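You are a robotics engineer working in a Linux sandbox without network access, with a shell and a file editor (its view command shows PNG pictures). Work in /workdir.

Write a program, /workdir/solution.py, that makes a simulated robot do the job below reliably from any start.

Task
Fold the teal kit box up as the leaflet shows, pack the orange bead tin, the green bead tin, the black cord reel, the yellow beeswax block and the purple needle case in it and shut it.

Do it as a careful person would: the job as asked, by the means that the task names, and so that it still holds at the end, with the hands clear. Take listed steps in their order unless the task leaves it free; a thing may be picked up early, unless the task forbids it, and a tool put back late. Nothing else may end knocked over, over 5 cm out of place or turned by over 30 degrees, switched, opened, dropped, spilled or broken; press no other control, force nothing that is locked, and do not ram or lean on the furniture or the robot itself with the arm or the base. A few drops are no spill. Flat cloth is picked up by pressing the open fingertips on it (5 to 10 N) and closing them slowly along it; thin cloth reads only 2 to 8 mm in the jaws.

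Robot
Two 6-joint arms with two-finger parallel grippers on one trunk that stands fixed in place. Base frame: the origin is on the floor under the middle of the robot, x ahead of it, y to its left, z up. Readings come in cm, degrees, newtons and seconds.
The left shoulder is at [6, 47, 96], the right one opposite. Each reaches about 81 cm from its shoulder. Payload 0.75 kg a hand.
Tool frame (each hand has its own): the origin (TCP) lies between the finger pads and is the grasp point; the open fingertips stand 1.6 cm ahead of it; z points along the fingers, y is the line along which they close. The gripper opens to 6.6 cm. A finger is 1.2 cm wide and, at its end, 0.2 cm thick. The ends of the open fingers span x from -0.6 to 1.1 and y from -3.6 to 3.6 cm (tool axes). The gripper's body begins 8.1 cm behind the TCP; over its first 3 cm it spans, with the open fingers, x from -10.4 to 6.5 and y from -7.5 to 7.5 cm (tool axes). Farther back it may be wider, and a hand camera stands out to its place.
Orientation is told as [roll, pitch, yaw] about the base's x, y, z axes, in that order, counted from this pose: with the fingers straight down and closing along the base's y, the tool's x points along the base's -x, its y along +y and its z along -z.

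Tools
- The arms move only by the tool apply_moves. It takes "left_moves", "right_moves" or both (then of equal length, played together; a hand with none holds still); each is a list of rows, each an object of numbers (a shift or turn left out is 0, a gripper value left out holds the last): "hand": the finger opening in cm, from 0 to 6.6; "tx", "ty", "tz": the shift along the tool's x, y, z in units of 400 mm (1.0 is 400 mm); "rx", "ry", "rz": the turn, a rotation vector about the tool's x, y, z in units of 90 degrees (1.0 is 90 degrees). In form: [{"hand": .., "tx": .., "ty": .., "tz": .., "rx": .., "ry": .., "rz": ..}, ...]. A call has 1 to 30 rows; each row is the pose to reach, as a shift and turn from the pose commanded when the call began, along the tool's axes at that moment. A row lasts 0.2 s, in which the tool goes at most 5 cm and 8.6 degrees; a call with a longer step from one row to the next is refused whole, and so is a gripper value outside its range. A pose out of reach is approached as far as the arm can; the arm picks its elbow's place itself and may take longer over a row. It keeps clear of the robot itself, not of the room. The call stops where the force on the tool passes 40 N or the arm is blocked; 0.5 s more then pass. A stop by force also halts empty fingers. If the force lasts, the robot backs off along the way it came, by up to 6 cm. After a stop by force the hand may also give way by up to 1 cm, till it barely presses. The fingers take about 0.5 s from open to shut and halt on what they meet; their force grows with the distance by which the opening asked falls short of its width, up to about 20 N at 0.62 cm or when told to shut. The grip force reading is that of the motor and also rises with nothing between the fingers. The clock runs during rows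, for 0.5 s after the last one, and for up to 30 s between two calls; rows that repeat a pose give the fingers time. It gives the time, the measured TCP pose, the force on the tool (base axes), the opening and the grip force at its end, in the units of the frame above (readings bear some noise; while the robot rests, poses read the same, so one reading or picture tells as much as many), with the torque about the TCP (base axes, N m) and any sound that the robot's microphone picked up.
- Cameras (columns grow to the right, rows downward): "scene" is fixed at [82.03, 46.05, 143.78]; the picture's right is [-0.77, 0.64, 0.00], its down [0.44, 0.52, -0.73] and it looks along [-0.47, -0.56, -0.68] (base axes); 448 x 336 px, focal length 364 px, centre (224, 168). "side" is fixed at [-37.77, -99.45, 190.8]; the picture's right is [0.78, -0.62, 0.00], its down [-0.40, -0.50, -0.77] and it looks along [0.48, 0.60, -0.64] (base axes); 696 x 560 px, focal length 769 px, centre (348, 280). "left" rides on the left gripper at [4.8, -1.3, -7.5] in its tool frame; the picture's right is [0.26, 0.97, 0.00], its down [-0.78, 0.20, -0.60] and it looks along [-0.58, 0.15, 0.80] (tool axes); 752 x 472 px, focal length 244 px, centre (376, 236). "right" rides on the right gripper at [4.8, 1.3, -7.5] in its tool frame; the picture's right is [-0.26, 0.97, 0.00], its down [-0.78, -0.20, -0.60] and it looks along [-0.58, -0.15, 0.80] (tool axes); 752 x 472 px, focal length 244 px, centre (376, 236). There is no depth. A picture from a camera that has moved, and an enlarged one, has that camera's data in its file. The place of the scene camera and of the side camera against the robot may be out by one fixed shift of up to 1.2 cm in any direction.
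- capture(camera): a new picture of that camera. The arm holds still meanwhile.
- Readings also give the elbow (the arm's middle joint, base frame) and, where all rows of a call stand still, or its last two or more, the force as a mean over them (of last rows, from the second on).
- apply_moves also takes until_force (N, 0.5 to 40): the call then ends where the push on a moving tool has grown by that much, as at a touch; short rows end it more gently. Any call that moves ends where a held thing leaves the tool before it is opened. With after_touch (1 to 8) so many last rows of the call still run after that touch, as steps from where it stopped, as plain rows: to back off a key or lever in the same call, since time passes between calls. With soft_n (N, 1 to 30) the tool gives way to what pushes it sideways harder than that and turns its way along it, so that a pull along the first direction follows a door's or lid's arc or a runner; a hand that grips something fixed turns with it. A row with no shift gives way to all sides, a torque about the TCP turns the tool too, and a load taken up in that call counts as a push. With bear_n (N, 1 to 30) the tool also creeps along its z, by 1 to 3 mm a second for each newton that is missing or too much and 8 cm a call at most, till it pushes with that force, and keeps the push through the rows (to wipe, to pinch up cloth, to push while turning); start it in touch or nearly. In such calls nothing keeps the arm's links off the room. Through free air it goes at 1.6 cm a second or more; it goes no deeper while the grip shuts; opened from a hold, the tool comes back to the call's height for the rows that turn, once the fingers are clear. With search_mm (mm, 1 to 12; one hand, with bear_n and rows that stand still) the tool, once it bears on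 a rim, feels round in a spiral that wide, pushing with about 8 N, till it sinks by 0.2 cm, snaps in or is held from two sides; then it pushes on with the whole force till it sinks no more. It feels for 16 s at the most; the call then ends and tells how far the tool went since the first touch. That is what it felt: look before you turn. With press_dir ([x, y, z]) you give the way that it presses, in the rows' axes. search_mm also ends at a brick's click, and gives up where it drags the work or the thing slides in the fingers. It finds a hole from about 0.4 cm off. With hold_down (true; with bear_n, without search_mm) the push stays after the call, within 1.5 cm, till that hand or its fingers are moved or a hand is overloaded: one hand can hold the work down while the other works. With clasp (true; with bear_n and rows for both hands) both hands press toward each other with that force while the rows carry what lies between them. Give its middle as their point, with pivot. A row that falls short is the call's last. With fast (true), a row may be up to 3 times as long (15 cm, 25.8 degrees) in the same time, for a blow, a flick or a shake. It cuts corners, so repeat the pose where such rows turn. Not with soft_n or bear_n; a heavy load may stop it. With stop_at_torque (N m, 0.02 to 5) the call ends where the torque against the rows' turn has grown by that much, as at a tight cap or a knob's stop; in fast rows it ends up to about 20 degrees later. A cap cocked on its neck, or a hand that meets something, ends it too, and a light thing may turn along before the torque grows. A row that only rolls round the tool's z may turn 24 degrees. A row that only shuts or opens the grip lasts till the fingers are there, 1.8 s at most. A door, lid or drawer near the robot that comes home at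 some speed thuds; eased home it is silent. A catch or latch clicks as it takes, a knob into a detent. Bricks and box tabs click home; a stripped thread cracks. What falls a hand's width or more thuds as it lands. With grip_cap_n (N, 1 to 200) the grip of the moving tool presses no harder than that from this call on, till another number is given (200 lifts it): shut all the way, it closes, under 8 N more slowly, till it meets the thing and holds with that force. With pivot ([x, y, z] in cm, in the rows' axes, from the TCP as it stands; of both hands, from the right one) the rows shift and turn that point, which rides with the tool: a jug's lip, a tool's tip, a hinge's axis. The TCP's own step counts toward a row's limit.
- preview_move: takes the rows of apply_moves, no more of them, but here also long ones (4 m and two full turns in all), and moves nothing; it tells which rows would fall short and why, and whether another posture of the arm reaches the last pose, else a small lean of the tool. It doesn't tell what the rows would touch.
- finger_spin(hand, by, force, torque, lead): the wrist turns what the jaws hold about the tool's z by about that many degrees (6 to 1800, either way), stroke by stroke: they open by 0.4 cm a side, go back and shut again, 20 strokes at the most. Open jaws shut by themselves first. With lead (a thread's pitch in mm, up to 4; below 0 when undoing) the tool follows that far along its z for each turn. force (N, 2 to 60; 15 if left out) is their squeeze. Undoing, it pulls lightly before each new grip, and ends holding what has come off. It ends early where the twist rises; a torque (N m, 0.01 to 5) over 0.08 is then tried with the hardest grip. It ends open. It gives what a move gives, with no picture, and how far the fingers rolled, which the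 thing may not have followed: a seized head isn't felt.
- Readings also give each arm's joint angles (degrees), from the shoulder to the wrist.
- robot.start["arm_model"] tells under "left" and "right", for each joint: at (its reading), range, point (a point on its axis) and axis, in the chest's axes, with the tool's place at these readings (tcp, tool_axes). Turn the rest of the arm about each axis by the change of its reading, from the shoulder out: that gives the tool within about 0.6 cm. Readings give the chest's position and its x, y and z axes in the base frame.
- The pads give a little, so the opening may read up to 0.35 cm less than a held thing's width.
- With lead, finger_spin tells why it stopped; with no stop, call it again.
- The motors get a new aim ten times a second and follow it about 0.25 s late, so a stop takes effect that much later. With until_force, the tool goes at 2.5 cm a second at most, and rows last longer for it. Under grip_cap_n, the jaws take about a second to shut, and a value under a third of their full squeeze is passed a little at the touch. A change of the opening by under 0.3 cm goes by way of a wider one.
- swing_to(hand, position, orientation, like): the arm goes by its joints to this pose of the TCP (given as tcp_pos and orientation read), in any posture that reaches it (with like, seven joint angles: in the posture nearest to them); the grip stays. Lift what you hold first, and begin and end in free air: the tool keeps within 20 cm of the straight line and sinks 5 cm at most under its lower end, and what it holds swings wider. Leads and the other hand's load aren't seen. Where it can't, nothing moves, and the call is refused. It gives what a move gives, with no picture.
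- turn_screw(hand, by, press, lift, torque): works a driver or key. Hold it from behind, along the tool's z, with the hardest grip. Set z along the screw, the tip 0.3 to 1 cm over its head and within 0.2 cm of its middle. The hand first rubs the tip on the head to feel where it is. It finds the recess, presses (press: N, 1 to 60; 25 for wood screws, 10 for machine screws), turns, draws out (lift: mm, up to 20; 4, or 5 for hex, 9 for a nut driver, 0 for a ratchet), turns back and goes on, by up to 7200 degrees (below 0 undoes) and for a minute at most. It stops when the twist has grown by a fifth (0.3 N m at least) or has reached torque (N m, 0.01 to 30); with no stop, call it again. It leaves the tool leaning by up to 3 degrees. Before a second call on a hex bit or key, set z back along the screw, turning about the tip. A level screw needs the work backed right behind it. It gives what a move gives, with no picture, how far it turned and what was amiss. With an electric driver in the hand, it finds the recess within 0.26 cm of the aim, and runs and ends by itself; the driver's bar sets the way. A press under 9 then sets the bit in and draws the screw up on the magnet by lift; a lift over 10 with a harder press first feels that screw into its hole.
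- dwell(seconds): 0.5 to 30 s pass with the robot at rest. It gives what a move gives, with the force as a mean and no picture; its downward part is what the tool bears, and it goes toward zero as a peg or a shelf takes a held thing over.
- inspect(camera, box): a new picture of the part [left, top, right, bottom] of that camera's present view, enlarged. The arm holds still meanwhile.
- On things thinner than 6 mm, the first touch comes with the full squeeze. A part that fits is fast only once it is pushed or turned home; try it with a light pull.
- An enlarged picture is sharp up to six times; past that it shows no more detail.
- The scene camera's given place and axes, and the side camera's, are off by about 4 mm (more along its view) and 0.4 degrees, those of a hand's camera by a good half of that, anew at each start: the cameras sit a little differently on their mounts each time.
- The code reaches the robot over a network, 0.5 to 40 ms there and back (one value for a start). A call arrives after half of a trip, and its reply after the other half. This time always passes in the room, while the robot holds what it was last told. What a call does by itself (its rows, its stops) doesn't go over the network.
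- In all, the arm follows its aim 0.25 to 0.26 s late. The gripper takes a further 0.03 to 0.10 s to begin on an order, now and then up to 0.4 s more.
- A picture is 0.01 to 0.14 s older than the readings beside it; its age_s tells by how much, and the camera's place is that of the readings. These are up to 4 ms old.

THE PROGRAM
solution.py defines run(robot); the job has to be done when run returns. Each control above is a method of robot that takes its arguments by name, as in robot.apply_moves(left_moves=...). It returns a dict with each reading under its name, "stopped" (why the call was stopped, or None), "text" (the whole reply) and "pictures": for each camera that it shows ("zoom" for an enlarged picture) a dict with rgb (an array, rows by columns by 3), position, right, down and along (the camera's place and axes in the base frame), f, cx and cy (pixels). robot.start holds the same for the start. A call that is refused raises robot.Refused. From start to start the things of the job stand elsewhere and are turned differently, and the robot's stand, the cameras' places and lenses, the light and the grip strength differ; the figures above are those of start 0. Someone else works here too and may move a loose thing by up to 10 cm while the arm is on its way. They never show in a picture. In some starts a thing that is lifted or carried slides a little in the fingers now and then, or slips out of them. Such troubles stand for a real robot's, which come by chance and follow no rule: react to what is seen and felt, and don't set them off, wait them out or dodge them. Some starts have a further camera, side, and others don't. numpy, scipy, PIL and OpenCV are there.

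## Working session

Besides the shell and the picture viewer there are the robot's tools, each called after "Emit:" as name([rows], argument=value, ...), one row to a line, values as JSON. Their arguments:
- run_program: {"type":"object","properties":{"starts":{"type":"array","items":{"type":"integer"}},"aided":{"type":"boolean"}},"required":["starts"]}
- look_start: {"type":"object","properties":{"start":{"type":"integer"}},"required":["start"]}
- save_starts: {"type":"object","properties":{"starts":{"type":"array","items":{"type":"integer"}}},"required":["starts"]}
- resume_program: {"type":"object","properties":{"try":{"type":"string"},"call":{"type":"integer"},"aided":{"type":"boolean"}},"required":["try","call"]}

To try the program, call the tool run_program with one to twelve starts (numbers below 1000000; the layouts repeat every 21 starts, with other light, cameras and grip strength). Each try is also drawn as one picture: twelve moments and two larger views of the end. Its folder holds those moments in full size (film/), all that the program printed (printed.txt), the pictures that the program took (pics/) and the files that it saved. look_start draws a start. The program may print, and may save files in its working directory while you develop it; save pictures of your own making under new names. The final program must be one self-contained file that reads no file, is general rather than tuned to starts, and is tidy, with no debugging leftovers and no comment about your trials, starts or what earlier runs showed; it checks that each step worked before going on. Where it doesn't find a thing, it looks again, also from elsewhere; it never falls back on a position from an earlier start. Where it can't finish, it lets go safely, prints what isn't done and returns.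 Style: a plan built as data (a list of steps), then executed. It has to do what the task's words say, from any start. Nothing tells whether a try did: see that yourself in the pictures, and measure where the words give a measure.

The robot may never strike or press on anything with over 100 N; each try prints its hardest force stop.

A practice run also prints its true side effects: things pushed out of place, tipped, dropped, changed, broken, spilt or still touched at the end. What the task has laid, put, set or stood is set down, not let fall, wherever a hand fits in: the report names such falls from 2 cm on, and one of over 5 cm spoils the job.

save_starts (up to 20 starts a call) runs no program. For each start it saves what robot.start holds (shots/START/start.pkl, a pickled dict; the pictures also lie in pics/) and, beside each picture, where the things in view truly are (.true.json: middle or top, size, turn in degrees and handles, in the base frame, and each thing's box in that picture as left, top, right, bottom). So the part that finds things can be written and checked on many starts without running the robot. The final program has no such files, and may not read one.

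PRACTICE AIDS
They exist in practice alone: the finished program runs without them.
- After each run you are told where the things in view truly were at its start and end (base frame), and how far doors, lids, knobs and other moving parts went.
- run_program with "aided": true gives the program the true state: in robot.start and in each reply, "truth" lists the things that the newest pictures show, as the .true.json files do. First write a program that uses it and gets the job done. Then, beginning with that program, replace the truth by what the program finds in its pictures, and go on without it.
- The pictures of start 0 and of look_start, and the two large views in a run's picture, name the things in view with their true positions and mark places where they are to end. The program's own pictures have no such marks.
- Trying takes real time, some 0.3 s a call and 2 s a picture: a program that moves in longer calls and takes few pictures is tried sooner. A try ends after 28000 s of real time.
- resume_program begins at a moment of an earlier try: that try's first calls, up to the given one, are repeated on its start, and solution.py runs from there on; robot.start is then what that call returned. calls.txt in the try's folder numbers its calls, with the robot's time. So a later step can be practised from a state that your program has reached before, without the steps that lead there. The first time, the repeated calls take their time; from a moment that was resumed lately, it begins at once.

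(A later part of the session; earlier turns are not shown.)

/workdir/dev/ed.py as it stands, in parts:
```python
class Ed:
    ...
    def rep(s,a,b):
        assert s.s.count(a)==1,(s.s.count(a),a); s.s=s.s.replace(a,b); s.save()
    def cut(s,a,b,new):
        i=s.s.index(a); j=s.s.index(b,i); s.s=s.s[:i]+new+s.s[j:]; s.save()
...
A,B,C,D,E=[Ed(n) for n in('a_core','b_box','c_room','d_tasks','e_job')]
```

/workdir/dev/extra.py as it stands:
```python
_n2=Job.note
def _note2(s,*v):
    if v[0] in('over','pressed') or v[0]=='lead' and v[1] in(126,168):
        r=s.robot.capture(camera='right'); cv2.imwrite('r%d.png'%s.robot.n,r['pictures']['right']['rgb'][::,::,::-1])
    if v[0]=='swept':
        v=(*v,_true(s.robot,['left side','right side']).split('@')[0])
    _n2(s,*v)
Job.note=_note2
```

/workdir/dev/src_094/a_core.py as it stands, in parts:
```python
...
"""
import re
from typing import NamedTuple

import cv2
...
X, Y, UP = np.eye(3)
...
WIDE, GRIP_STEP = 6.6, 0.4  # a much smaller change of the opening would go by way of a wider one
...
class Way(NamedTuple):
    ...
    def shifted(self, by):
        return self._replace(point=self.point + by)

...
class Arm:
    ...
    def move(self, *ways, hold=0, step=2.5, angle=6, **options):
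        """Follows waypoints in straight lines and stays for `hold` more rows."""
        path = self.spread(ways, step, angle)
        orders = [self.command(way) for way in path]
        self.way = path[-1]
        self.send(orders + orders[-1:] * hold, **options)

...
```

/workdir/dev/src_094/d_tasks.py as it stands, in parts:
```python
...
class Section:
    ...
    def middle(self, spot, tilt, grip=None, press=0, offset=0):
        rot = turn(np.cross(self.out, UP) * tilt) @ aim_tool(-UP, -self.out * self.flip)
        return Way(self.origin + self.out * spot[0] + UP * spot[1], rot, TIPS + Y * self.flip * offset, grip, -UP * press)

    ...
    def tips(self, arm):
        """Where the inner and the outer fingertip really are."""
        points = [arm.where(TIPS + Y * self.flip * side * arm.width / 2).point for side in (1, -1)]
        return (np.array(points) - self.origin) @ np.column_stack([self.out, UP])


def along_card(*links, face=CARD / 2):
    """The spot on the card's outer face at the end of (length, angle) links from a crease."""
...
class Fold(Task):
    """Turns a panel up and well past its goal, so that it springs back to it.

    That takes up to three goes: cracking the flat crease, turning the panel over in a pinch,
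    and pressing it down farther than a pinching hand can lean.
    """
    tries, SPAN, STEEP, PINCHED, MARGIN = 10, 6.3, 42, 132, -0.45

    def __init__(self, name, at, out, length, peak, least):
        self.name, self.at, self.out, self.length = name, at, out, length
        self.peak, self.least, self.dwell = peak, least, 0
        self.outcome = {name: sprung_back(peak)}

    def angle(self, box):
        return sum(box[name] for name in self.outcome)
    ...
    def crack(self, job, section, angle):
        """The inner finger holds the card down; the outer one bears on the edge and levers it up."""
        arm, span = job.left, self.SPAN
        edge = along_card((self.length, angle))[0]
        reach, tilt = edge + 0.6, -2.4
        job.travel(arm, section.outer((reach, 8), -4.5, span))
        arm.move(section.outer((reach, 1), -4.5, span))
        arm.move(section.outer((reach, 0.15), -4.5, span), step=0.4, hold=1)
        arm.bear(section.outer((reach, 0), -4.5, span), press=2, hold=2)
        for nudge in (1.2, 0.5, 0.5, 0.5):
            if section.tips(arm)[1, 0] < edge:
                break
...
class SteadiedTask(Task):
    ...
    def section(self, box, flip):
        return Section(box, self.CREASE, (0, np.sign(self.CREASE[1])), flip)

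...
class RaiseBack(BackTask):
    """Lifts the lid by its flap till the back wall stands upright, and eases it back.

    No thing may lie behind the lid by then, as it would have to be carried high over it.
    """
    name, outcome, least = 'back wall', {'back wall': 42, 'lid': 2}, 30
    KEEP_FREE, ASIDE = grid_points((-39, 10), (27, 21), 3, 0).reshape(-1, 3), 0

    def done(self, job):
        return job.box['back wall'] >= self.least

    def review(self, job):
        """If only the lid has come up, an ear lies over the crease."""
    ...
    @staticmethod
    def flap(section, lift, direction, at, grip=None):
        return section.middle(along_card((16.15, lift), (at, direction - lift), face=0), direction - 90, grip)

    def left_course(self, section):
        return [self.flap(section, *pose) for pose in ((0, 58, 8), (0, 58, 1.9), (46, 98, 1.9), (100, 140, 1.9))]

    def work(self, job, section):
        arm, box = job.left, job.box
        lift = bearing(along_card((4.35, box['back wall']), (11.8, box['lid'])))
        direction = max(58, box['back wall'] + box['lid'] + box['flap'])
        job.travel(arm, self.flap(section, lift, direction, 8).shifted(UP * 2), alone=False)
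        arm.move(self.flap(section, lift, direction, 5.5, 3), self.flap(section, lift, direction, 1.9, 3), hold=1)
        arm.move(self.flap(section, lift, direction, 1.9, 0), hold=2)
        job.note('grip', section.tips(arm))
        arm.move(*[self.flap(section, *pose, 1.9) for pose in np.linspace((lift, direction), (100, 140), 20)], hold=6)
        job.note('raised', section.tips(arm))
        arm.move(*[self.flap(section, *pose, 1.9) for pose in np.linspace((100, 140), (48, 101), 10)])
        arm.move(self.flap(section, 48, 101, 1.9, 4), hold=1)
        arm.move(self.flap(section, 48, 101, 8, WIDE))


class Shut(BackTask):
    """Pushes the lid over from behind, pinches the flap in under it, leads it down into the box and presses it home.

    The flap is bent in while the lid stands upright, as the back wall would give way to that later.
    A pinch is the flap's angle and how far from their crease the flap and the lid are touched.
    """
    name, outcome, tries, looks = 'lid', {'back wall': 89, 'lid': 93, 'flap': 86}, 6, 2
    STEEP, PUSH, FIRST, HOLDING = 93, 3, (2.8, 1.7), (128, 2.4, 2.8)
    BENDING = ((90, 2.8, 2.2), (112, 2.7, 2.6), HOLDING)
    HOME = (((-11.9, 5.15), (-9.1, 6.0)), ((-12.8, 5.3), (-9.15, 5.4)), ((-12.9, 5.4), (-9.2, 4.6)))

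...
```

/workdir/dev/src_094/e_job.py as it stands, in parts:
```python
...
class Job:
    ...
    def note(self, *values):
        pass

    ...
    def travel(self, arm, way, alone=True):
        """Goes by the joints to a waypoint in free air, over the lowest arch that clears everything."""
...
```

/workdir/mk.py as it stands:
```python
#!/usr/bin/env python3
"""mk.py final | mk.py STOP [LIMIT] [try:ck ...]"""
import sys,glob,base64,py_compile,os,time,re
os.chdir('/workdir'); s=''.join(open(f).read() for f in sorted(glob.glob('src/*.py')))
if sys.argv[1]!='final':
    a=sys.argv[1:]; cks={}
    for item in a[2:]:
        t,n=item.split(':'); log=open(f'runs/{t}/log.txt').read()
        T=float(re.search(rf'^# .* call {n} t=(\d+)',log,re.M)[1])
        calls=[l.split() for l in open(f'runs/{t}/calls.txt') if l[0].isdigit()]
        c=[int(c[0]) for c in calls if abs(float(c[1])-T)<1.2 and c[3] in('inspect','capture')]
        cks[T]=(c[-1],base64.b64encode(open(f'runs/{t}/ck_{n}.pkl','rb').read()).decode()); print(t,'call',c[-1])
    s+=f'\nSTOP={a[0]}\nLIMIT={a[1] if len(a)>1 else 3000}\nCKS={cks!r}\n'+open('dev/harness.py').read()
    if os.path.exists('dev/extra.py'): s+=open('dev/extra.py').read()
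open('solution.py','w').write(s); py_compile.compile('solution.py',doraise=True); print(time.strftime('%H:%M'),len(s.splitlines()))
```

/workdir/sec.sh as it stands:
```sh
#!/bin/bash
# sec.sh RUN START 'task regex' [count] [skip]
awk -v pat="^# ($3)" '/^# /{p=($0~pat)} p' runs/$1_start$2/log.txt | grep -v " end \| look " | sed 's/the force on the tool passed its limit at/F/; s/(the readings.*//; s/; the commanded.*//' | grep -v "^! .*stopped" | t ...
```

```bash
cd /workdir && cat iw.sh; ./iw.sh 094 6 4 | cut -c1-130; for s in 0 1 2 5 6 7 15 16 17; do tail -1 runs/094_start$s/printed.txt; done
```

```text
#!/bin/bash
# iw.sh RUN START attempts
./sec.sh $1 $2 'inner wall' 900 | awk -v m=${3:-1} -v k=${4:-1} '/^# /{n++} n>=k&&n<=m' | grep -v "carry\|aside\|measured\|route\|held thing\|dragged" | sed 's/^ *[0-9]* //; s/@.*//; s/\[\[\([-0-9.,]*\)\],\[\([-0-9.,]*\)\]\]/(\1 \2)/; s/ | / /; s/  */ /g; s/\([0-9]\.[0-9]\)[0-9]/\1/g'
# inner wall call 327 t=544
hold [-0.1,-0.4,-0.3] 23.2 w3.5 g0 F23/1 FW32 WT64 IW0 
upright (-3.7,8.5 0.3,3.3) w6.6 g0 F-7/24 FW88 WT56 IW0 
closer (-2.8,6.9 0.1,3.1) w4.8 g0 F2/23 FW90 WT53 IW0 
roll 162.0 3 (-3.2,5.6 0.3,2.9) w4.5 g0 F-1/21 FW91 WT66 IW3 
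roll 168.4 6 (-3.4,5.3 0.4,2.9) w4.5 g3 F12/21 FW93 WT63 IW10 
roll 172.2 9 (-3.4,5.1 0.5,2.9) w4.6 g3 F18/20 FW93 WT62 IW14 
roll 176.2 12 (-3.5,4.9 0.5,2.7) w4.6 g3 F22/20 FW93 WT62 IW20 
roll 180.0 15 (-3.5,4.7 0.5,2.6) w4.6 g5 F27/19 FW93 WT59 IW28 
! inner wall: the inner wall doesn't come over
= est FW52 WT62 IW23 LS83 LF63 LB79 RS82 RF85 RB61 
= tru FW52 WT66 IW19 LS83 LF82 LB63 RS82 RF81 RB58 
# inner wall call 357 t=586
hold [-0.2,-0.2,-0.3] 22.8 w3.4 g0 F23/4 FW52 WT66 IW19 
upright (-4.1,9.2 -0.1,3.9) w6.6 g0 F5/22 FW92 WT54 IW18 
closer (-2.5,6.1 0.5,2.2) w4.9 g2 F-10/22 FW76 WT66 IW18 
roll 167.7 3 (-3.2,5.3 0.4,2.6) w4.5 g0 F-4/21 FW82 WT67 IW21 
roll 185.4 3 (-3.3,4.4 0.7,2.2) w4.6 g2 F7/19 FW82 WT71 IW32 
roll 205.7 3 (-3.1,3.4 0.5,1.7) w4.0 g2 F5/20 FW81 WT82 IW37 
roll 225.8 3 (-2.6,2.4 0.4,1.4) w3.2 g1 F5/21 FW86 WT87 IW50 
STOP stopped in row 2 (right hand): F 40 N 
= est FW53 WT72 IW21 LS83 LF103 LB64 RS82 RF62 RB58 
= tru FW52 WT66 IW32 LS83 LF82 LB63 RS81 RF80 RB59 
# inner wall call 392 t=641
hold [-0.2,-0.2,-0.3] 24.6 w3.4 g0 F25/1 FW52 WT66 IW32 
upright (-4.1,9.3 -0.0,4.0) w6.6 g0 F4/24 FW92 WT53 IW31 
closer (-2.6,6.2 0.4,2.4) w4.9 g1 F-2/24 FW82 WT52 IW29 
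roll 170.0 3 (-3.1,5.2 0.5,2.5) w4.5 g1 F-6/23 FW82 WT60 IW32 
roll 186.2 3 (-3.3,4.4 0.6,2.2) w4.6 g2 F8/22 FW83 WT56 IW47 
STOP stopped in row 2 (right hand): F 40 N 
= est FW54 WT45 IW55 LS83 LF100 LB63 RS82 RF89 RB58 
= tru FW52 WT66 IW32 LS83 LF82 LB63 RS81 RF81 RB58 
# inner wall call 425 t=688
hold [-0.4,-0.3,-0.3] 22.0 w3.5 g0 F22/2 FW52 WT66 IW32 
upright (-4.1,9.2 -0.1,4.0) w6.6 g0 F4/22 FW91 WT53 IW31 
closer (-2.5,5.8 0.5,2.0) w4.8 g1 F-8/22 FW75 WT57 IW31 
roll 169.7 3 (-3.1,5.2 0.5,2.6) w4.5 g1 F-6/22 FW78 WT63 IW32 
roll 182.1 3 (-3.5,4.6 0.5,2.4) w4.5 g2 F8/20 FW82 WT56 IW45 
roll 188.6 6 (-3.6,4.2 0.2,2.3) w4.3 g5 F11/20 FW85 WT54 IW51 
roll 219.8 6 (-3.0,2.6 0.9,1.0) w4.2 g1 F3/22 FW86 WT77 IW56 
roll 245.1 6 (-1.9,1.4 0.4,0.8) w2.5 g2 F6/20 FW88 WT97 IW61 
narrow (-2.3,0.3 0.1,0.1) w2.5 g3 F4/21 FW88 WT97 IW61 
squeeze (-0.8,0.1 0.0,0.1) w0.8 g22 F6/21 FW90 WT72 IW109 
ease (-0.8,0.1 0.0,0.1) w0.8 g9 F-10/21 FW90 WT72 IW108 
heard click, click
rock (-0.7,0.1 0.1,0.1) w0.9 g9 F11/19 FW90 WT80 IW100 
= est FW90 WT83 IW96 LS90 LF90 LB62 RS90 RF90 RB58 
= tru FW89 WT81 IW98 LS89 LF90 LB63 RS90 RF90 RB58 
LS22 LS68 LS85 RS20 RS67 RS80 RS84 LF79 RF80 LB76 RB80 WT4 WT15 WT33 WT60 FW33 IW96 LB103 RB105 LW6 LW66 LW101 RW37 RW67 RW98 FL9 FL61 BW40 yellow- yellow+ purple- purple+ orange- orange+ green- green+ black- black+ LID91 | calls 768 t 1317 real 1204 cpu 34
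! LS-0 LS24 LS68 LS78 LS84 RS21 RS68 RS80 RS81 LF79 RF76 LB81 RB79 WT10 WT20 WT31 WT62 FW28 IW96 LB103 RB103 LW37 LW68 LW99 RW37 RW69 RW98 FL22 FL67 BW40 yellow+ purple+ ! orange- orange+ green+ black- black+ LID93 | calls 812 t 1372 real 1259 cpu 33
! LS-3 ! LS-0 LS26 LS68 LS74 LS86 RS28 RS33 RS68 RS75 RS75 RS89 LF78 ! RF71 ! RF73 LB74 ! RF82 RB79 ! WT5 WT17 WT34 WT61 FW27 IW96 LB104 RB103 LW39 LW68 LW99 ! RW-3 RW56 RW97 FL37 FL66 BW42 yellow+ purple- purple+ orange+ green- green+ black+ LID91 | calls 856 t 1440 real 1300 cpu 40
LS20 LS68 LS83 RS19 RS64 RS79 RS91 LF80 ! RF48 RF75 LB78 RB76 ! WT6 WT21 WT21 WT27 WT51 FW28 IW96 LB104 LW37 LW69 LW101 ! RW4 RW41 RW69 RW99 RB105 FL36 FL68 BW37 yellow- yellow+ purple- ! purple- purple- orange+ green+ black+ purple+ LID84 LID89 | calls 875 t 1422 real 1318 cpu 45
RS28 RS70 RS82 LS28 LS67 LS83 LF78 RF73 LB78 RB74 WT6 WT18 WT34 WT60 FW31 ! IW23 ! IW21 ! IW55 IW96 LW38 LW69 LW100 RW55 RW97 FL41 FL68 RB103 LB104 BW40 yellow+ purple- purple+ orange+ green- green+ black+ LID88 | calls 864 t 1378 real 1267 cpu 46
LS20 LS67 LS78 LS92 RS26 RS68 RS83 LF80 ! RF78 LB78 RB79 WT12 WT32 WT67 FW31 IW96 LB103 RB104 LW7 LW64 LW99 RW35 RW68 RW97 FL31 FL67 BW39 yellow+ purple+ orange+ green+ black+ LID91 | calls 778 t 1253 real 1136 cpu 32
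LS22 LS68 LS82 RS31 RS68 RS77 RS61 RS88 LF77 RF78 LB75 RB81 WT10 WT29 WT63 FW26 IW96 LB104 RB104 LW7 LW65 LW100 RW38 RW66 RW97 FL55 FL67 BW24 BW28 yellow+ purple- purple+ orange+ green+ black+ ! LID42 ! LID41 ! LID41 ! LID42 LID92 | calls 1050 t 1681 real 1660 cpu 63
! LS-0 LS23 LS68 LS83 RS5 RS7 RS36 RS68 RS82 LF78 RF77 LB75 ! RB80 WT5 ! WT19 WT60 FW27 IW96 LB103 RB105 LW39 LW69 LW97 RW39 RW69 RW100 FL40 FL68 BW37 yellow+ purple+ orange+ green+ black+ LID93 | calls 807 t 1321 real 1192 cpu 31
LS25 LS68 LS84 RS17 RS23 RS68 RS78 RS81 RF79 LB79 RB80 LF81 WT12 WT28 WT60 FW28 IW96 LB103 RB104 LW8 LW60 LW99 RW32 RW68 RW97 ! FL7 FL37 FL66 BW20 BW27 yellow+ purple+ orange+ green+ black+ ! LID35 ! LID49 ! LID67 LID67 ! LID70 ! LID69 TROUBLE the lid doesn't stay as it should | calls 1025 t 1665 real 1639 cpu 38
```

```bash
cd /workdir && cp -r src dev/src_094b && head -30 src/a_core.py && PYTHONPATH=dev python3 - <<'EOF'
from ed import *
D.rep("tries, SPAN, STEEP, PINCHED, MARGIN = 10, 6.3, 42, 132, -0.45","tries, SPAN, STEEP, PINCHED, MARGIN = 10, 6.2, 42, 132, -0.45")
D.rep("""        self.peak, self.least, self.dwell = peak, least, 0
""","""        self.peak, self.least, self.dwell = peak, least, 0
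        self.spans = cycle((self.SPAN, self.SPAN, self.SPAN - 0.3))
""")
D.rep("arm, span = job.left, self.SPAN\n","arm, span = job.left, next(self.spans)\n")
D.rep("""    No thing may lie behind the lid by then, as it would have to be carried high over it.
""","""    The lid is pulled taut meanwhile, or its own crease might give way first.
    No thing may lie behind it by then, as it would have to be carried high over it.
""")
D.rep("""    def flap(section, lift, direction, at, grip=None):
        return section.middle(along_card((16.15, lift), (at, direction - lift), face=0), direction - 90, grip)
""","""    def flap(section, lift, direction, pull=0, at=1.9, grip=None):
        return section.middle(along_card((16.15 + pull, lift), (at, direction - lift), face=0), direction - 90, grip)
""")
D.rep("((0, 58, 8), (0, 58, 1.9), (46, 98, 1.9), (100, 140, 1.9))","((0, 58, 0, 8), (0, 58), (46, 98), (100, 140))")
D.cut("        job.travel(arm, self.flap(section, lift, direction, 8).shifted(UP * 2), alone=False)","\n\nclass Shut","""        job.travel(arm, self.flap(section, lift, direction, at=8).shifted(UP * 2), alone=False)
        arm.move(*[self.flap(section, lift, direction, at=at, grip=3) for at in (5.5, 1.9)], hold=1)
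        arm.move(self.flap(section, lift, direction, grip=0), hold=2)
        job.note('grip', section.tips(arm))
        top, rest = (100, 140, 0.6), (48, 101, 0)
        for part in np.split(np.linspace((lift, direction, 0.6), top, 20), (4, 7, 11, 15)):
            arm.move(*[self.flap(section, *pose) for pose in part])
            job.note('lift', part[-1], section.tips(arm))
        arm.move(arm.way, hold=4)
        job.note('raised', section.tips(arm))
        arm.move(*[self.flap(section, *pose) for pose in np.linspace(top, rest, 10)])
        arm.move(self.flap(section, *rest, grip=4), hold=1)
        arm.move(self.flap(section, *rest, at=8, grip=WIDE))
""")
A.rep("import re\n","import re\nfrom itertools import cycle\n")
EOF
grep -n "class RaiseBack" -A52 src/d_tasks.py | tail -32; head -16 src/a_core.py; cat dev/ed.py
```

```text
"""Folds a flat mailer box, packs five things in it and shuts it.

The left hand folds; the right hand steadies the box and fetches far things. A model of the
box (its place and the angle of every crease) is fitted to the hand cameras' pictures after
each step, and a step is repeated until the model shows that it is done.
Lengths are in cm, angles in degrees (joint angles in radians), forces in newtons.
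"""
import re
from typing import NamedTuple

import cv2
import numpy as np
from scipy import ndimage, sparse
from scipy.sparse import csgraph
from scipy.spatial import KDTree
from scipy.spatial.transform import Rotation

# ---------------------------------------------------------------- geometry

TABLE = 74.0
CARD = 0.28
X, Y, UP = np.eye(3)
ZERO = np.zeros(3)
norm = np.linalg.norm


class Trouble(Exception):
    """A step can't be carried out as things stand."""


488-    def flap(section, lift, direction, pull=0, at=1.9, grip=None):
489-        return section.middle(along_card((16.15 + pull, lift), (at, direction - lift), face=0), direction - 90, grip)
490-
491-    def left_course(self, section):
492-        return [self.flap(section, *pose) for pose in ((0, 58, 0, 8), (0, 58), (46, 98), (100, 140))]
493-
494-    def work(self, job, section):
495-        arm, box = job.left, job.box
496-        lift = bearing(along_card((4.35, box['back wall']), (11.8, box['lid'])))
497-        direction = max(58, box['back wall'] + box['lid'] + box['flap'])
498-        job.travel(arm, self.flap(section, lift, direction, at=8).shifted(UP * 2), alone=False)
499-        arm.move(*[self.flap(section, lift, direction, at=at, grip=3) for at in (5.5, 1.9)], hold=1)
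500-        arm.move(self.flap(section, lift, direction, grip=0), hold=2)
501-        job.note('grip', section.tips(arm))
502-        top, rest = (100, 140, 0.6), (48, 101, 0)
503-        for part in np.split(np.linspace((lift, direction, 0.6), top, 20), (4, 7, 11, 15)):
504-            arm.move(*[self.flap(section, *pose) for pose in part])
505-            job.note('lift', part[-1], section.tips(arm))
506-        arm.move(arm.way, hold=4)
507-        job.note('raised', section.tips(arm))
508-        arm.move(*[self.flap(section, *pose) for pose in np.linspace(top, rest, 10)])
509-        arm.move(self.flap(section, *rest, grip=4), hold=1)
510-        arm.move(self.flap(section, *rest, at=8, grip=WIDE))
511-
512-
513-class Shut(BackTask):
514-    """Pushes the lid over from behind, pinches the flap in under it, leads it down into the box and presses it home.
515-
516-    The flap is bent in while the lid stands upright, as the back wall would give way to that later.
517-    A pinch is the flap's angle and how far from their crease the flap and the lid are touched.
518-    """
519-    name, outcome, tries, looks = 'lid', {'back wall': 89, 'lid': 93, 'flap': 86}, 6, 2
"""Folds a flat mailer box, packs five things in it and shuts it.

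The left hand folds; the right hand steadies the box and fetches far things. A model of the
box (its place and the angle of every crease) is fitted to the hand cameras' pictures after
each step, and a step is repeated until the model shows that it is done.
Lengths are in cm, angles in degrees (joint angles in radians), forces in newtons.
"""
import re
from itertools import cycle
from typing import NamedTuple

import cv2
import numpy as np
from scipy import ndimage, sparse
from scipy.sparse import csgraph
from scipy.spatial import KDTree
class Ed:
    def __init__(s,name): s.p='/workdir/src/'+name+'.py'; s.s=open(s.p).read()
    def rep(s,a,b):
        assert s.s.count(a)==1,(s.s.count(a),a); s.s=s.s.replace(a,b); s.save()
    def cut(s,a,b,new):
        i=s.s.index(a); j=s.s.index(b,i); s.s=s.s[:i]+new+s.s[j:]; s.save()
    def save(s): open(s.p,'w').write(s.s)
A,B,C,D,E=[Ed(n) for n in('a_core','b_box','c_room','d_tasks','e_job')]
```

```bash
cd /workdir && ./mk.py 13 2800 && python3 dev/smoke.py runs/094_start17/ck_565.pkl 2>&1 | tail -5
```

```text
08:55 2290
runs/094_start17/ck_565.pkl [ 35.   6. -20.] aside yellow beeswax block 160|aside orange bead tin 176|back wall|yellow beeswax block|purple needle case|orange bead tin|green bead tin|black cord reel|route [34. 16.  0.] 2.6 6.2 1|lid {} {'back wall': 3.2, 'lid': 0.5} calls 232 t 351 cpu 5 
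```

Emit:
run_program(starts=[24,29,31,33,34,35,39,40,15,17,11], aided=true)

```text
start 24: the program ran to its end; ended at 1246 s after 748 calls; force stops 1, the hardest at 45 N; side effects: none; picture: runs/095_start24/film.png
truly, at the start (base frame, cm): teal kit box middle [35.6, 11.0, 74.1], turned -89.0 degrees; orange bead tin middle [34.8, -16.9, 75.0], turned -18.0 degrees; teal kit box inside top [35.8, 11.0, 74.3], turned -89.0 degrees; green bead tin middle [42.7, -15.4, 75.0], turned -104.0 degrees; black cord reel middle [27.5, -23.8, 75.1], turned -6.0 degrees; yellow beeswax block middle [47.7, -5.3, 74.9], turned -157.0 degrees; purple needle case middle [58.3, -11.0, 74.8], turned -4.0 degrees; teal kit box front wall middle [27.1, 10.8, 74.1], turned to -0.0 degrees (shut 90.0, open 0.0); teal kit box wall top middle [24.6, 10.8, 74.1], turned to -0.0 degrees (shut 90.0, open 0.0); teal kit box right side middle [35.8, 0.2, 74.1], turned to 0.0 degrees (shut 90.0, open 0.0); teal kit box back wall middle [44.2, 11.2, 74.1], turned to -0.0 degrees (shut 90.0, open 0.0); teal kit box inner wall middle [22.1, 10.7, 74.1], turned to 0.0 degrees (shut 90.0, open 0.0); teal kit box left side middle [35.4, 21.8, 74.1], turned to 0.0 degrees (shut 90.0, open 0.0); teal kit box right front ear middle [27.1, 0.0, 74.1], turned to -0.0 degrees (shut 90.0, open 0.0); teal kit box left front ear middle [26.7, 21.6, 74.1], turned to -0.0 degrees (shut 90.0, open 0.0); teal kit box right back ear middle [44.3, 0.4, 74.1], turned to 0.0 degrees (shut 90.0, open 0.0)
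truly, at the end (base frame, cm): teal kit box middle [33.3, 16.3, 74.1], turned 0.0 degrees; orange bead tin middle [28.6, 18.2, 75.3], turned -20.0 degrees; teal kit box inside top [33.3, 16.5, 74.3], turned 0.0 degrees; green bead tin middle [37.9, 18.4, 75.3], turned -58.0 degrees; black cord reel middle [33.2, 18.7, 75.4], turned -69.0 degrees; yellow beeswax block middle [29.7, 14.3, 75.2], turned 7.0 degrees; purple needle case middle [36.7, 14.1, 75.1], turned -179.0 degrees; teal kit box right back ear middle [39.5, 22.4, 76.3], turned to 90.0 degrees (shut 90.0, open 0.0); teal kit box right lid wing middle [41.3, 16.8, 76.5], turned to 96.6 degrees (shut 90.0, open 0.0); teal kit box back wall middle [33.3, 22.8, 76.3], turned to 87.4 degrees (shut 90.0, open 0.0); teal kit box right side middle [41.9, 16.3, 76.3], turned to 90.4 degrees (shut 90.0, open 0.0); teal kit box lid middle [33.3, 17.0, 78.1], turned to 95.8 degrees (shut 90.0, open 0.0); teal kit box left back ear middle [27.1, 22.4, 76.3], turned to 89.8 degrees (shut 90.0, open 0.0); teal kit box right front ear middle [39.2, 10.2, 76.3], turned to 89.6 degrees (shut 90.0, open 0.0); teal kit box wall top middle [33.3, 10.2, 78.4], turned to 94.3 degrees (shut 90.0, open 0.0); teal kit box lid flap middle [33.3, 11.0, 76.1], turned to 83.7 degrees (shut 90.0, open 0.0)
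truly, parts that move: teal kit box front wall turns from 90 (shut) to 0 (open) degrees: -0 at the start, -1.6 to 93.7 on the way, 89.3 at the end; teal kit box wall top turns from 90 (shut) to 0 (open) degrees: -0 at the start, -0.1 to 119.6 on the way, 94.3 at the end; teal kit box right side turns from 90 (shut) to 0 (open) degrees: 0 at the start, 0 to 145.1 on the way, 90.4 at the end; teal kit box back wall turns from 90 (shut) to 0 (open) degrees: -0 at the start, -0.3 to 87.4 on the way, 87.4 at the end; teal kit box inner wall turns from 90 (shut) to 0 (open) degrees: 0 at the start, -4.6 to 108.1 on the way, 84.7 at the end; teal kit box left side turns from 90 (shut) to 0 (open) degrees: 0 at the start, 0 to 147.5 on the way, 90.5 at the end; teal kit box right front ear turns from 90 (shut) to 0 (open) degrees: -0 at the start, -25.1 to 135.8 on the way, 89.6 at the end; teal kit box left front ear turns from 90 (shut) to 0 (open) degrees: -0 at the start, -31.8 to 144.3 on the way, 89.6 at the end
LS29 LS68 LS84 RS25 RS68 RS83 LF79 RF74 LB80 RB82 ! WT4 WT18 WT14 WT18 WT31 WT62 FW30 IW96 LB103 RB104 LW38 LW68 LW100 RW40 RW68 RW97 FL40 FL68 BW38 yellow+ purple+ orange+ green+ black- black+ LID98 | calls 748 t 1246 real 1288 cpu 44

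start 29: the program ran to its end; ended at 1735 s after 1082 calls; force stops 3, the hardest at 49 N; side effects: none; picture: runs/095_start29/film.png
truly, at the start (base frame, cm): teal kit box middle [44.7, 16.5, 74.1], turned -168.0 degrees; orange bead tin middle [41.9, -20.4, 75.0], turned -39.0 degrees; teal kit box inside top [44.7, 16.4, 74.3], turned -168.0 degrees; green bead tin middle [35.8, -13.6, 75.0], turned 60.0 degrees; black cord reel middle [48.5, -15.3, 75.1], turned 62.0 degrees; yellow beeswax block middle [28.3, -16.6, 74.9], turned 92.0 degrees; purple needle case middle [55.7, -14.9, 74.8], turned -139.0 degrees; teal kit box right back ear middle [36.0, 5.9, 74.1], turned to 0.0 degrees (shut 90.0, open 0.0); teal kit box right side middle [34.1, 14.2, 74.1], turned to 0.0 degrees (shut 90.0, open 0.0); teal kit box right lid wing middle [38.8, -2.1, 74.1], turned to 0.0 degrees (shut 90.0, open 0.0); teal kit box back wall middle [46.5, 8.2, 74.1], turned to -0.0 degrees (shut 90.0, open 0.0); teal kit box lid middle [48.3, 0.3, 74.1], turned to 0.0 degrees (shut 90.0, open 0.0); teal kit box right front ear middle [32.3, 22.8, 74.1], turned to -0.0 degrees (shut 90.0, open 0.0); teal kit box front wall middle [42.9, 24.9, 74.1], turned to -0.0 degrees (shut 90.0, open 0.0); teal kit box lid flap middle [49.9, -7.1, 74.1], turned to 0.0 degrees (shut 90.0, open 0.0); teal kit box wall top middle [42.3, 27.3, 74.1], turned to 0.0 degrees (shut 90.0, open 0.0)
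truly, at the end (base frame, cm): teal kit box middle [34.2, 12.9, 74.1], turned -2.0 degrees; orange bead tin middle [29.4, 15.2, 75.3], turned -13.0 degrees; teal kit box inside top [34.2, 13.1, 74.3], turned -2.0 degrees; green bead tin middle [38.8, 14.8, 75.3], turned 94.0 degrees; black cord reel middle [34.3, 16.2, 75.4], turned 145.0 degrees; yellow beeswax block middle [30.1, 10.5, 75.2], turned 178.0 degrees; purple needle case middle [37.6, 10.4, 75.1], turned 179.0 degrees; teal kit box lid flap middle [34.3, 16.3, 88.0], turned to 90.2 degrees (shut 90.0, open 0.0); teal kit box left lid wing middle [26.4, 18.6, 82.8], turned to 97.2 degrees (shut 90.0, open 0.0); teal kit box lid middle [34.5, 19.9, 83.1], turned to 57.9 degrees (shut 90.0, open 0.0); teal kit box right lid wing middle [42.5, 18.1, 82.8], turned to 95.3 degrees (shut 90.0, open 0.0); teal kit box wall top middle [34.0, 6.8, 78.4], turned to 94.8 degrees (shut 90.0, open 0.0); teal kit box left side middle [25.7, 13.2, 76.3], turned to 91.8 degrees (shut 90.0, open 0.0); teal kit box left back ear middle [28.3, 19.2, 76.2], turned to 90.8 degrees (shut 90.0, open 0.0); teal kit box left front ear middle [28.2, 7.0, 76.2], turned to 89.6 degrees (shut 90.0, open 0.0); teal kit box inner wall middle [34.0, 7.2, 76.3], turned to 84.2 degrees (shut 90.0, open 0.0)
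truly, parts that move: teal kit box right back ear turns from 90 (shut) to 0 (open) degrees: 0 at the start, -42.5 to 172 on the way, 91.1 at the end; teal kit box right side turns from 90 (shut) to 0 (open) degrees: 0 at the start, 0 to 149.9 on the way, 91.8 at the end; teal kit box right lid wing turns from 90 (shut) to 0 (open) degrees: 0 at the start, 0 to 170.3 on the way, 95.3 at the end; teal kit box back wall turns from 90 (shut) to 0 (open) degrees: -0 at the start, -0.2 to 52.3 on the way, 52.3 at the end; teal kit box lid turns from 90 (shut) to 0 (open) degrees: 0 at the start, -0.3 to 95.8 on the way, 57.9 at the end; teal kit box right front ear turns from 90 (shut) to 0 (open) degrees: -0 at the start, -42.5 to 142.5 on the way, 89.6 at the end; teal kit box front wall turns from 90 (shut) to 0 (open) degrees: -0 at the start, -0.2 to 92.1 on the way, 89.4 at the end; teal kit box lid flap turns from 90 (shut) to 0 (open) degrees: 0 at the start, 0 to 157.8 on the way, 90.2 at the end
RS23 RS69 RS81 RS89 LS28 LS68 LS81 LS89 LF75 ! RF-1 RF79 ! LB72 RB80 WT4 WT9 WT18 WT28 WT60 FW29 IW96 LB104 RB104 LW40 LW67 LW99 ! RW6 RW56 RW95 FL40 FL66 BW40 yellow+ purple+ orange+ green+ black- black+ ! LID42 LID57 LID58 LID58 ! LID59 LID58 TROUBLE the lid doesn't stay as it should | calls 1082 t 1735 real 1942 cpu 74

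start 31: the program ran to its end; ended at 1458 s after 871 calls; force stops 1, the hardest at 47 N; side effects: none; picture: runs/095_start31/film.png
truly, at the start (base frame, cm): teal kit box middle [42.7, 25.4, 74.1], turned -87.0 degrees; orange bead tin middle [45.3, -0.4, 75.0], turned 97.0 degrees; teal kit box inside top [42.9, 25.4, 74.3], turned -87.0 degrees; green bead tin middle [40.0, 7.4, 75.0], turned -156.0 degrees; black cord reel middle [32.9, 2.1, 75.1], turned 39.0 degrees; yellow beeswax block middle [53.3, 5.7, 74.9], turned 90.0 degrees; purple needle case middle [60.7, 4.2, 74.8], turned 29.0 degrees; teal kit box right front ear middle [34.5, 14.2, 74.1], turned to -0.0 degrees (shut 90.0, open 0.0); teal kit box inner wall middle [29.2, 24.7, 74.1], turned to 0.0 degrees (shut 90.0, open 0.0); teal kit box wall top middle [31.7, 24.9, 74.1], turned to -0.0 degrees (shut 90.0, open 0.0); teal kit box front wall middle [34.2, 25.0, 74.1], turned to -0.0 degrees (shut 90.0, open 0.0); teal kit box right side middle [43.3, 14.6, 74.1], turned to 0.0 degrees (shut 90.0, open 0.0); teal kit box left front ear middle [33.4, 35.8, 74.1], turned to -0.0 degrees (shut 90.0, open 0.0); teal kit box left side middle [42.2, 36.2, 74.1], turned to 0.0 degrees (shut 90.0, open 0.0); teal kit box right back ear middle [51.8, 15.1, 74.1], turned to 0.0 degrees (shut 90.0, open 0.0); teal kit box back wall middle [51.3, 25.9, 74.1], turned to -0.0 degrees (shut 90.0, open 0.0)
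truly, at the end (base frame, cm): teal kit box middle [38.8, 16.1, 74.1], turned -9.0 degrees; orange bead tin middle [34.9, 19.4, 75.3], turned 71.0 degrees; teal kit box inside top [38.8, 16.2, 74.3], turned -9.0 degrees; green bead tin middle [43.4, 17.5, 75.3], turned -167.0 degrees; black cord reel middle [29.7, 58.2, 75.1], turned 37.0 degrees; yellow beeswax block middle [34.9, 14.8, 75.2], turned -10.0 degrees; purple needle case middle [41.2, 13.6, 75.1], turned -9.0 degrees; teal kit box lid flap middle [41.9, 34.9, 85.7], turned to 53.5 degrees (shut 90.0, open 0.0); teal kit box left lid wing middle [33.2, 30.9, 81.8], turned to 99.4 degrees (shut 90.0, open 0.0); red warp roller middle [52.6, 64.0, 77.0], turned -90.0 degrees; teal kit box lid middle [41.1, 30.3, 80.4], turned to -0.5 degrees (shut 90.0, open 0.0); green cloth roller middle [52.6, 71.2, 77.0], turned -90.0 degrees; teal kit box right lid wing middle [48.9, 28.3, 81.8], turned to 97.3 degrees (shut 90.0, open 0.0); blue parts board middle [58.2, 67.5, 75.5], turned -90.0 degrees; brass thumb nut middle [62.7, 64.3, 75.4], turned 90.0 degrees
truly, parts that move: teal kit box right front ear turns from 90 (shut) to 0 (open) degrees: -0 at the start, -15.9 to 138.3 on the way, 89.5 at the end; teal kit box inner wall turns from 90 (shut) to 0 (open) degrees: 0 at the start, -4.4 to 108.5 on the way, 96.6 at the end; teal kit box wall top turns from 90 (shut) to 0 (open) degrees: -0 at the start, -0.1 to 115.6 on the way, 82.4 at the end; teal kit box front wall turns from 90 (shut) to 0 (open) degrees: -0 at the start, -2.3 to 92.2 on the way, 89.4 at the end; teal kit box right side turns from 90 (shut) to 0 (open) degrees: 0 at the start, 0 to 141 on the way, 88.7 at the end; teal kit box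 left front ear turns from 90 (shut) to 0 (open) degrees: -0 at the start, -36.7 to 142.8 on the way, 89.5 at the end; teal kit box left side turns from 90 (shut) to 0 (open) degrees: 0 at the start, 0 to 148.5 on the way, 89.2 at the end; teal kit box right back ear turns from 90 (shut) to 0 (open) degrees: 0 at the start, -15.9 to 172 on the way, 102.3 at the end
LS23 LS68 LS78 LS89 RS21 RS19 RS61 RS76 RS81 LF80 RF75 LB77 RB75 WT4 WT24 WT24 WT35 WT60 FW28 IW96 LB103 RB102 LW34 LW68 LW99 RW36 RW68 RW97 ! FL5 FL36 FL67 ! BW-0 ! BW0 BW39 yellow+ ! purple- ! purple- ! purple- orange+ green+ ! black- ! black- ! black- ! purple- purple- purple+ ! black- ! black- ! black- ! black- ! black- TROUBLE the black cord reel doesn't stay as it should | calls 871 t 1458 real 1539 cpu 60

start 33: the program ran to its end; ended at 1587 s after 944 calls; force stops 2, the hardest at 48 N; side effects: none; picture: runs/095_start33/film.png
truly, at the start (base frame, cm): teal kit box middle [44.4, 23.1, 74.1], turned 78.0 degrees; orange bead tin middle [27.3, 3.9, 75.0], turned 88.0 degrees; teal kit box inside top [44.2, 23.1, 74.3], turned 78.0 degrees; green bead tin middle [54.0, 1.7, 75.0], turned 72.0 degrees; black cord reel middle [38.1, -5.1, 75.1], turned -12.0 degrees; yellow beeswax block middle [51.2, -4.5, 74.9], turned -84.0 degrees; purple needle case middle [37.9, 1.9, 74.8], turned 83.0 degrees; teal kit box back wall middle [36.0, 24.9, 74.1], turned to -0.0 degrees (shut 90.0, open 0.0); teal kit box lid middle [28.1, 26.7, 74.1], turned to -0.0 degrees (shut 90.0, open 0.0); teal kit box left side middle [42.0, 12.5, 74.1], turned to 0.0 degrees (shut 90.0, open 0.0); teal kit box left front ear middle [50.6, 10.7, 74.1], turned to -0.0 degrees (shut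 90.0, open 0.0); teal kit box right back ear middle [38.4, 35.5, 74.1], turned to 0.0 degrees (shut 90.0, open 0.0); teal kit box right lid wing middle [29.9, 36.3, 74.1], turned to 0.0 degrees (shut 90.0, open 0.0); teal kit box left back ear middle [33.7, 14.4, 74.1], turned to 0.0 degrees (shut 90.0, open 0.0); teal kit box left lid wing middle [25.7, 17.2, 74.1], turned to 0.0 degrees (shut 90.0, open 0.0); teal kit box lid flap middle [20.7, 28.3, 74.1], turned to -0.0 degrees (shut 90.0, open 0.0)
truly, at the end (base frame, cm): teal kit box middle [37.6, 5.4, 74.2], turned -39.0 degrees; orange bead tin middle [29.5, 63.2, 75.0], turned -160.0 degrees; teal kit box inside top [37.7, 5.6, 74.3], turned -39.0 degrees; green bead tin middle [42.6, 4.8, 75.3], turned -16.0 degrees; black cord reel middle [38.9, 7.7, 75.4], turned -49.0 degrees; yellow beeswax block middle [33.3, 6.4, 75.2], turned -42.0 degrees; purple needle case middle [38.5, 2.3, 75.2], turned -39.0 degrees; green cloth roller middle [47.6, 61.2, 77.0], turned -90.0 degrees; red warp roller middle [47.6, 54.0, 77.0], turned -90.0 degrees; blue parts board middle [53.2, 57.5, 75.5], turned -90.0 degrees; brass thumb nut middle [57.7, 54.3, 75.4], turned 90.0 degrees; brown clamp bar middle [61.2, 61.1, 75.4], turned -90.0 degrees; loom base middle [48.2, 86.0, 78.4], turned -90.0 degrees
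truly, parts that move: teal kit box back wall turns from 90 (shut) to 0 (open) degrees: -0 at the start, -0.2 to 39.4 on the way, 38.6 at the end; teal kit box lid turns from 90 (shut) to 0 (open) degrees: -0 at the start, -0.5 to 12.1 on the way, -0.3 at the end; teal kit box left side turns from 90 (shut) to 0 (open) degrees: 0 at the start, 0 to 149.7 on the way, 89.8 at the end; teal kit box left front ear turns from 90 (shut) to 0 (open) degrees: -0 at the start, -42.1 to 138.9 on the way, 89.5 at the end; teal kit box right back ear turns from 90 (shut) to 0 (open) degrees: 0 at the start, -46.1 to 172 on the way, 102.4 at the end; teal kit box right lid wing turns from 90 (shut) to 0 (open) degrees: 0 at the start, 0 to 172 on the way, 97.4 at the end; teal kit box left back ear turns from 90 (shut) to 0 (open) degrees: 0 at the start, -42 to 172 on the way, 103 at the end; teal kit box left lid wing turns from 90 (shut) to 0 (open) degrees: 0 at the start, 0 to 172 on the way, 99.3 at the end
LS27 LS69 LS82 RS30 RS68 RS76 RS76 LS90 LF78 ! RF77 LB74 RB78 WT10 WT19 WT28 WT29 WT39 WT64 FW32 IW96 RB104 LW42 LW68 LW100 ! RW1 RW55 RW68 RW97 FL39 FL68 LB104 BW37 yellow- yellow+ purple+ ! orange- ! orange- ! orange- green+ black+ ! orange- ! orange- ! orange- ! orange- ! orange- TROUBLE the orange bead tin doesn't stay as it should | calls 944 t 1587 real 1591 cpu 72

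start 34: the program ran to its end; ended at 1809 s after 1141 calls; force stops 3, the hardest at 49 N; side effects: none; picture: runs/095_start34/film.png
truly, at the start (base frame, cm): teal kit box middle [29.0, 26.6, 74.1], turned -111.0 degrees; orange bead tin middle [30.7, 2.8, 75.0], turned -114.0 degrees; teal kit box inside top [29.1, 26.5, 74.3], turned -111.0 degrees; green bead tin middle [37.9, 1.5, 75.0], turned 101.0 degrees; black cord reel middle [54.2, 1.9, 75.1], turned 154.0 degrees; yellow beeswax block middle [34.4, -5.0, 74.9], turned -125.0 degrees; purple needle case middle [26.8, 8.4, 74.8], turned -6.0 degrees; teal kit box right back ear middle [33.1, 13.4, 74.1], turned to 0.0 degrees (shut 90.0, open 0.0); teal kit box right side middle [25.1, 16.5, 74.1], turned to 0.0 degrees (shut 90.0, open 0.0); teal kit box right lid wing middle [41.3, 11.4, 74.1], turned to 0.0 degrees (shut 90.0, open 0.0); teal kit box left side middle [32.9, 36.7, 74.1], turned to 0.0 degrees (shut 90.0, open 0.0); teal kit box left back ear middle [40.8, 33.6, 74.1], turned to 0.0 degrees (shut 90.0, open 0.0); teal kit box left front ear middle [24.6, 39.8, 74.1], turned to -0.0 degrees (shut 90.0, open 0.0); teal kit box back wall middle [37.0, 23.5, 74.1], turned to -0.0 degrees (shut 90.0, open 0.0); teal kit box front wall middle [21.0, 29.6, 74.1], turned to -0.0 degrees (shut 90.0, open 0.0); teal kit box right front ear middle [16.9, 19.6, 74.1], turned to -0.0 degrees (shut 90.0, open 0.0)
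truly, at the end (base frame, cm): teal kit box middle [33.5, 13.2, 74.1], turned -9.0 degrees; orange bead tin middle [29.5, 16.2, 75.3], turned 84.0 degrees; teal kit box inside top [33.6, 13.3, 74.3], turned -9.0 degrees; green bead tin middle [38.1, 14.6, 75.3], turned 74.0 degrees; black cord reel middle [33.7, 15.4, 75.4], turned -172.0 degrees; yellow beeswax block middle [29.2, 11.8, 75.2], turned 171.0 degrees; purple needle case middle [36.0, 10.7, 75.1], turned -9.0 degrees; teal kit box right back ear middle [40.7, 18.1, 76.3], turned to 90.6 degrees (shut 90.0, open 0.0); teal kit box right lid wing middle [41.5, 12.3, 76.7], turned to 99.3 degrees (shut 90.0, open 0.0); teal kit box back wall middle [34.6, 19.6, 76.3], turned to 87.3 degrees (shut 90.0, open 0.0); teal kit box right side middle [42.1, 11.8, 76.3], turned to 89.3 degrees (shut 90.0, open 0.0); teal kit box lid middle [33.7, 13.9, 78.3], turned to 94.0 degrees (shut 90.0, open 0.0); teal kit box left back ear middle [28.4, 20.1, 76.3], turned to 90.8 degrees (shut 90.0, open 0.0); teal kit box right front ear middle [38.4, 6.2, 76.3], turned to 89.5 degrees (shut 90.0, open 0.0); teal kit box wall top middle [32.6, 7.1, 78.5], turned to 89.2 degrees (shut 90.0, open 0.0); teal kit box lid flap middle [32.7, 8.0, 76.5], turned to 85.6 degrees (shut 90.0, open 0.0)
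truly, parts that move: teal kit box right back ear turns from 90 (shut) to 0 (open) degrees: 0 at the start, -27.9 to 172 on the way, 90.6 at the end; teal kit box right side turns from 90 (shut) to 0 (open) degrees: 0 at the start, 0 to 146.5 on the way, 89.3 at the end; teal kit box right lid wing turns from 90 (shut) to 0 (open) degrees: 0 at the start, 0 to 172 on the way, 99.3 at the end; teal kit box left side turns from 90 (shut) to 0 (open) degrees: 0 at the start, 0 to 147.5 on the way, 89.4 at the end; teal kit box left back ear turns from 90 (shut) to 0 (open) degrees: 0 at the start, -32.1 to 172 on the way, 90.8 at the end; teal kit box left front ear turns from 90 (shut) to 0 (open) degrees: -0 at the start, -32.1 to 143.7 on the way, 89.5 at the end; teal kit box back wall turns from 90 (shut) to 0 (open) degrees: -0 at the start, -0.3 to 87.3 on the way, 87.3 at the end; teal kit box front wall turns from 90 (shut) to 0 (open) degrees: -0 at the start, -1.6 to 94.2 on the way, 89.3 at the end
LS31 LS69 LS85 RS30 RS68 RS83 LF80 RF77 LB76 RB76 WT6 WT9 WT13 WT18 ! WT11 WT30 WT60 ! FW-1 ! FW-1 FW36 ! IW6 IW96 LB103 RB102 ! LW2 ! LW1 LW39 LW68 LW96 RW41 RW69 RW101 FL41 FL66 BW41 yellow+ purple+ orange+ ! green- green+ black+ LID91 | calls 1141 t 1809 real 1744 cpu 80

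start 35: the program ran to its end; ended at 1758 s after 1102 calls; force stops 0; side effects: none; picture: runs/095_start35/film.png
truly, at the start (base frame, cm): teal kit box middle [34.4, 11.7, 74.1], turned -104.0 degrees; orange bead tin middle [36.0, -17.4, 75.0], turned -5.0 degrees; teal kit box inside top [34.6, 11.6, 74.3], turned -104.0 degrees; green bead tin middle [54.9, -18.4, 75.0], turned 14.0 degrees; black cord reel middle [27.7, -5.8, 75.1], turned -71.0 degrees; yellow beeswax block middle [27.3, -20.0, 74.9], turned 158.0 degrees; purple needle case middle [47.8, -20.7, 74.8], turned 73.0 degrees; teal kit box front wall middle [26.1, 13.7, 74.1], turned to -0.0 degrees (shut 90.0, open 0.0); teal kit box back wall middle [42.8, 9.6, 74.1], turned to -0.0 degrees (shut 90.0, open 0.0); teal kit box wall top middle [23.7, 14.3, 74.1], turned to -0.0 degrees (shut 90.0, open 0.0); teal kit box right side middle [31.9, 1.1, 74.1], turned to 0.0 degrees (shut 90.0, open 0.0); teal kit box left side middle [37.0, 22.2, 74.1], turned to 0.0 degrees (shut 90.0, open 0.0); teal kit box inner wall middle [21.3, 14.8, 74.1], turned to 0.0 degrees (shut 90.0, open 0.0); teal kit box right front ear middle [23.4, 3.2, 74.1], turned to -0.0 degrees (shut 90.0, open 0.0); teal kit box left front ear middle [28.4, 24.2, 74.1], turned to -0.0 degrees (shut 90.0, open 0.0); teal kit box right back ear middle [40.2, -0.8, 74.1], turned to 0.0 degrees (shut 90.0, open 0.0)
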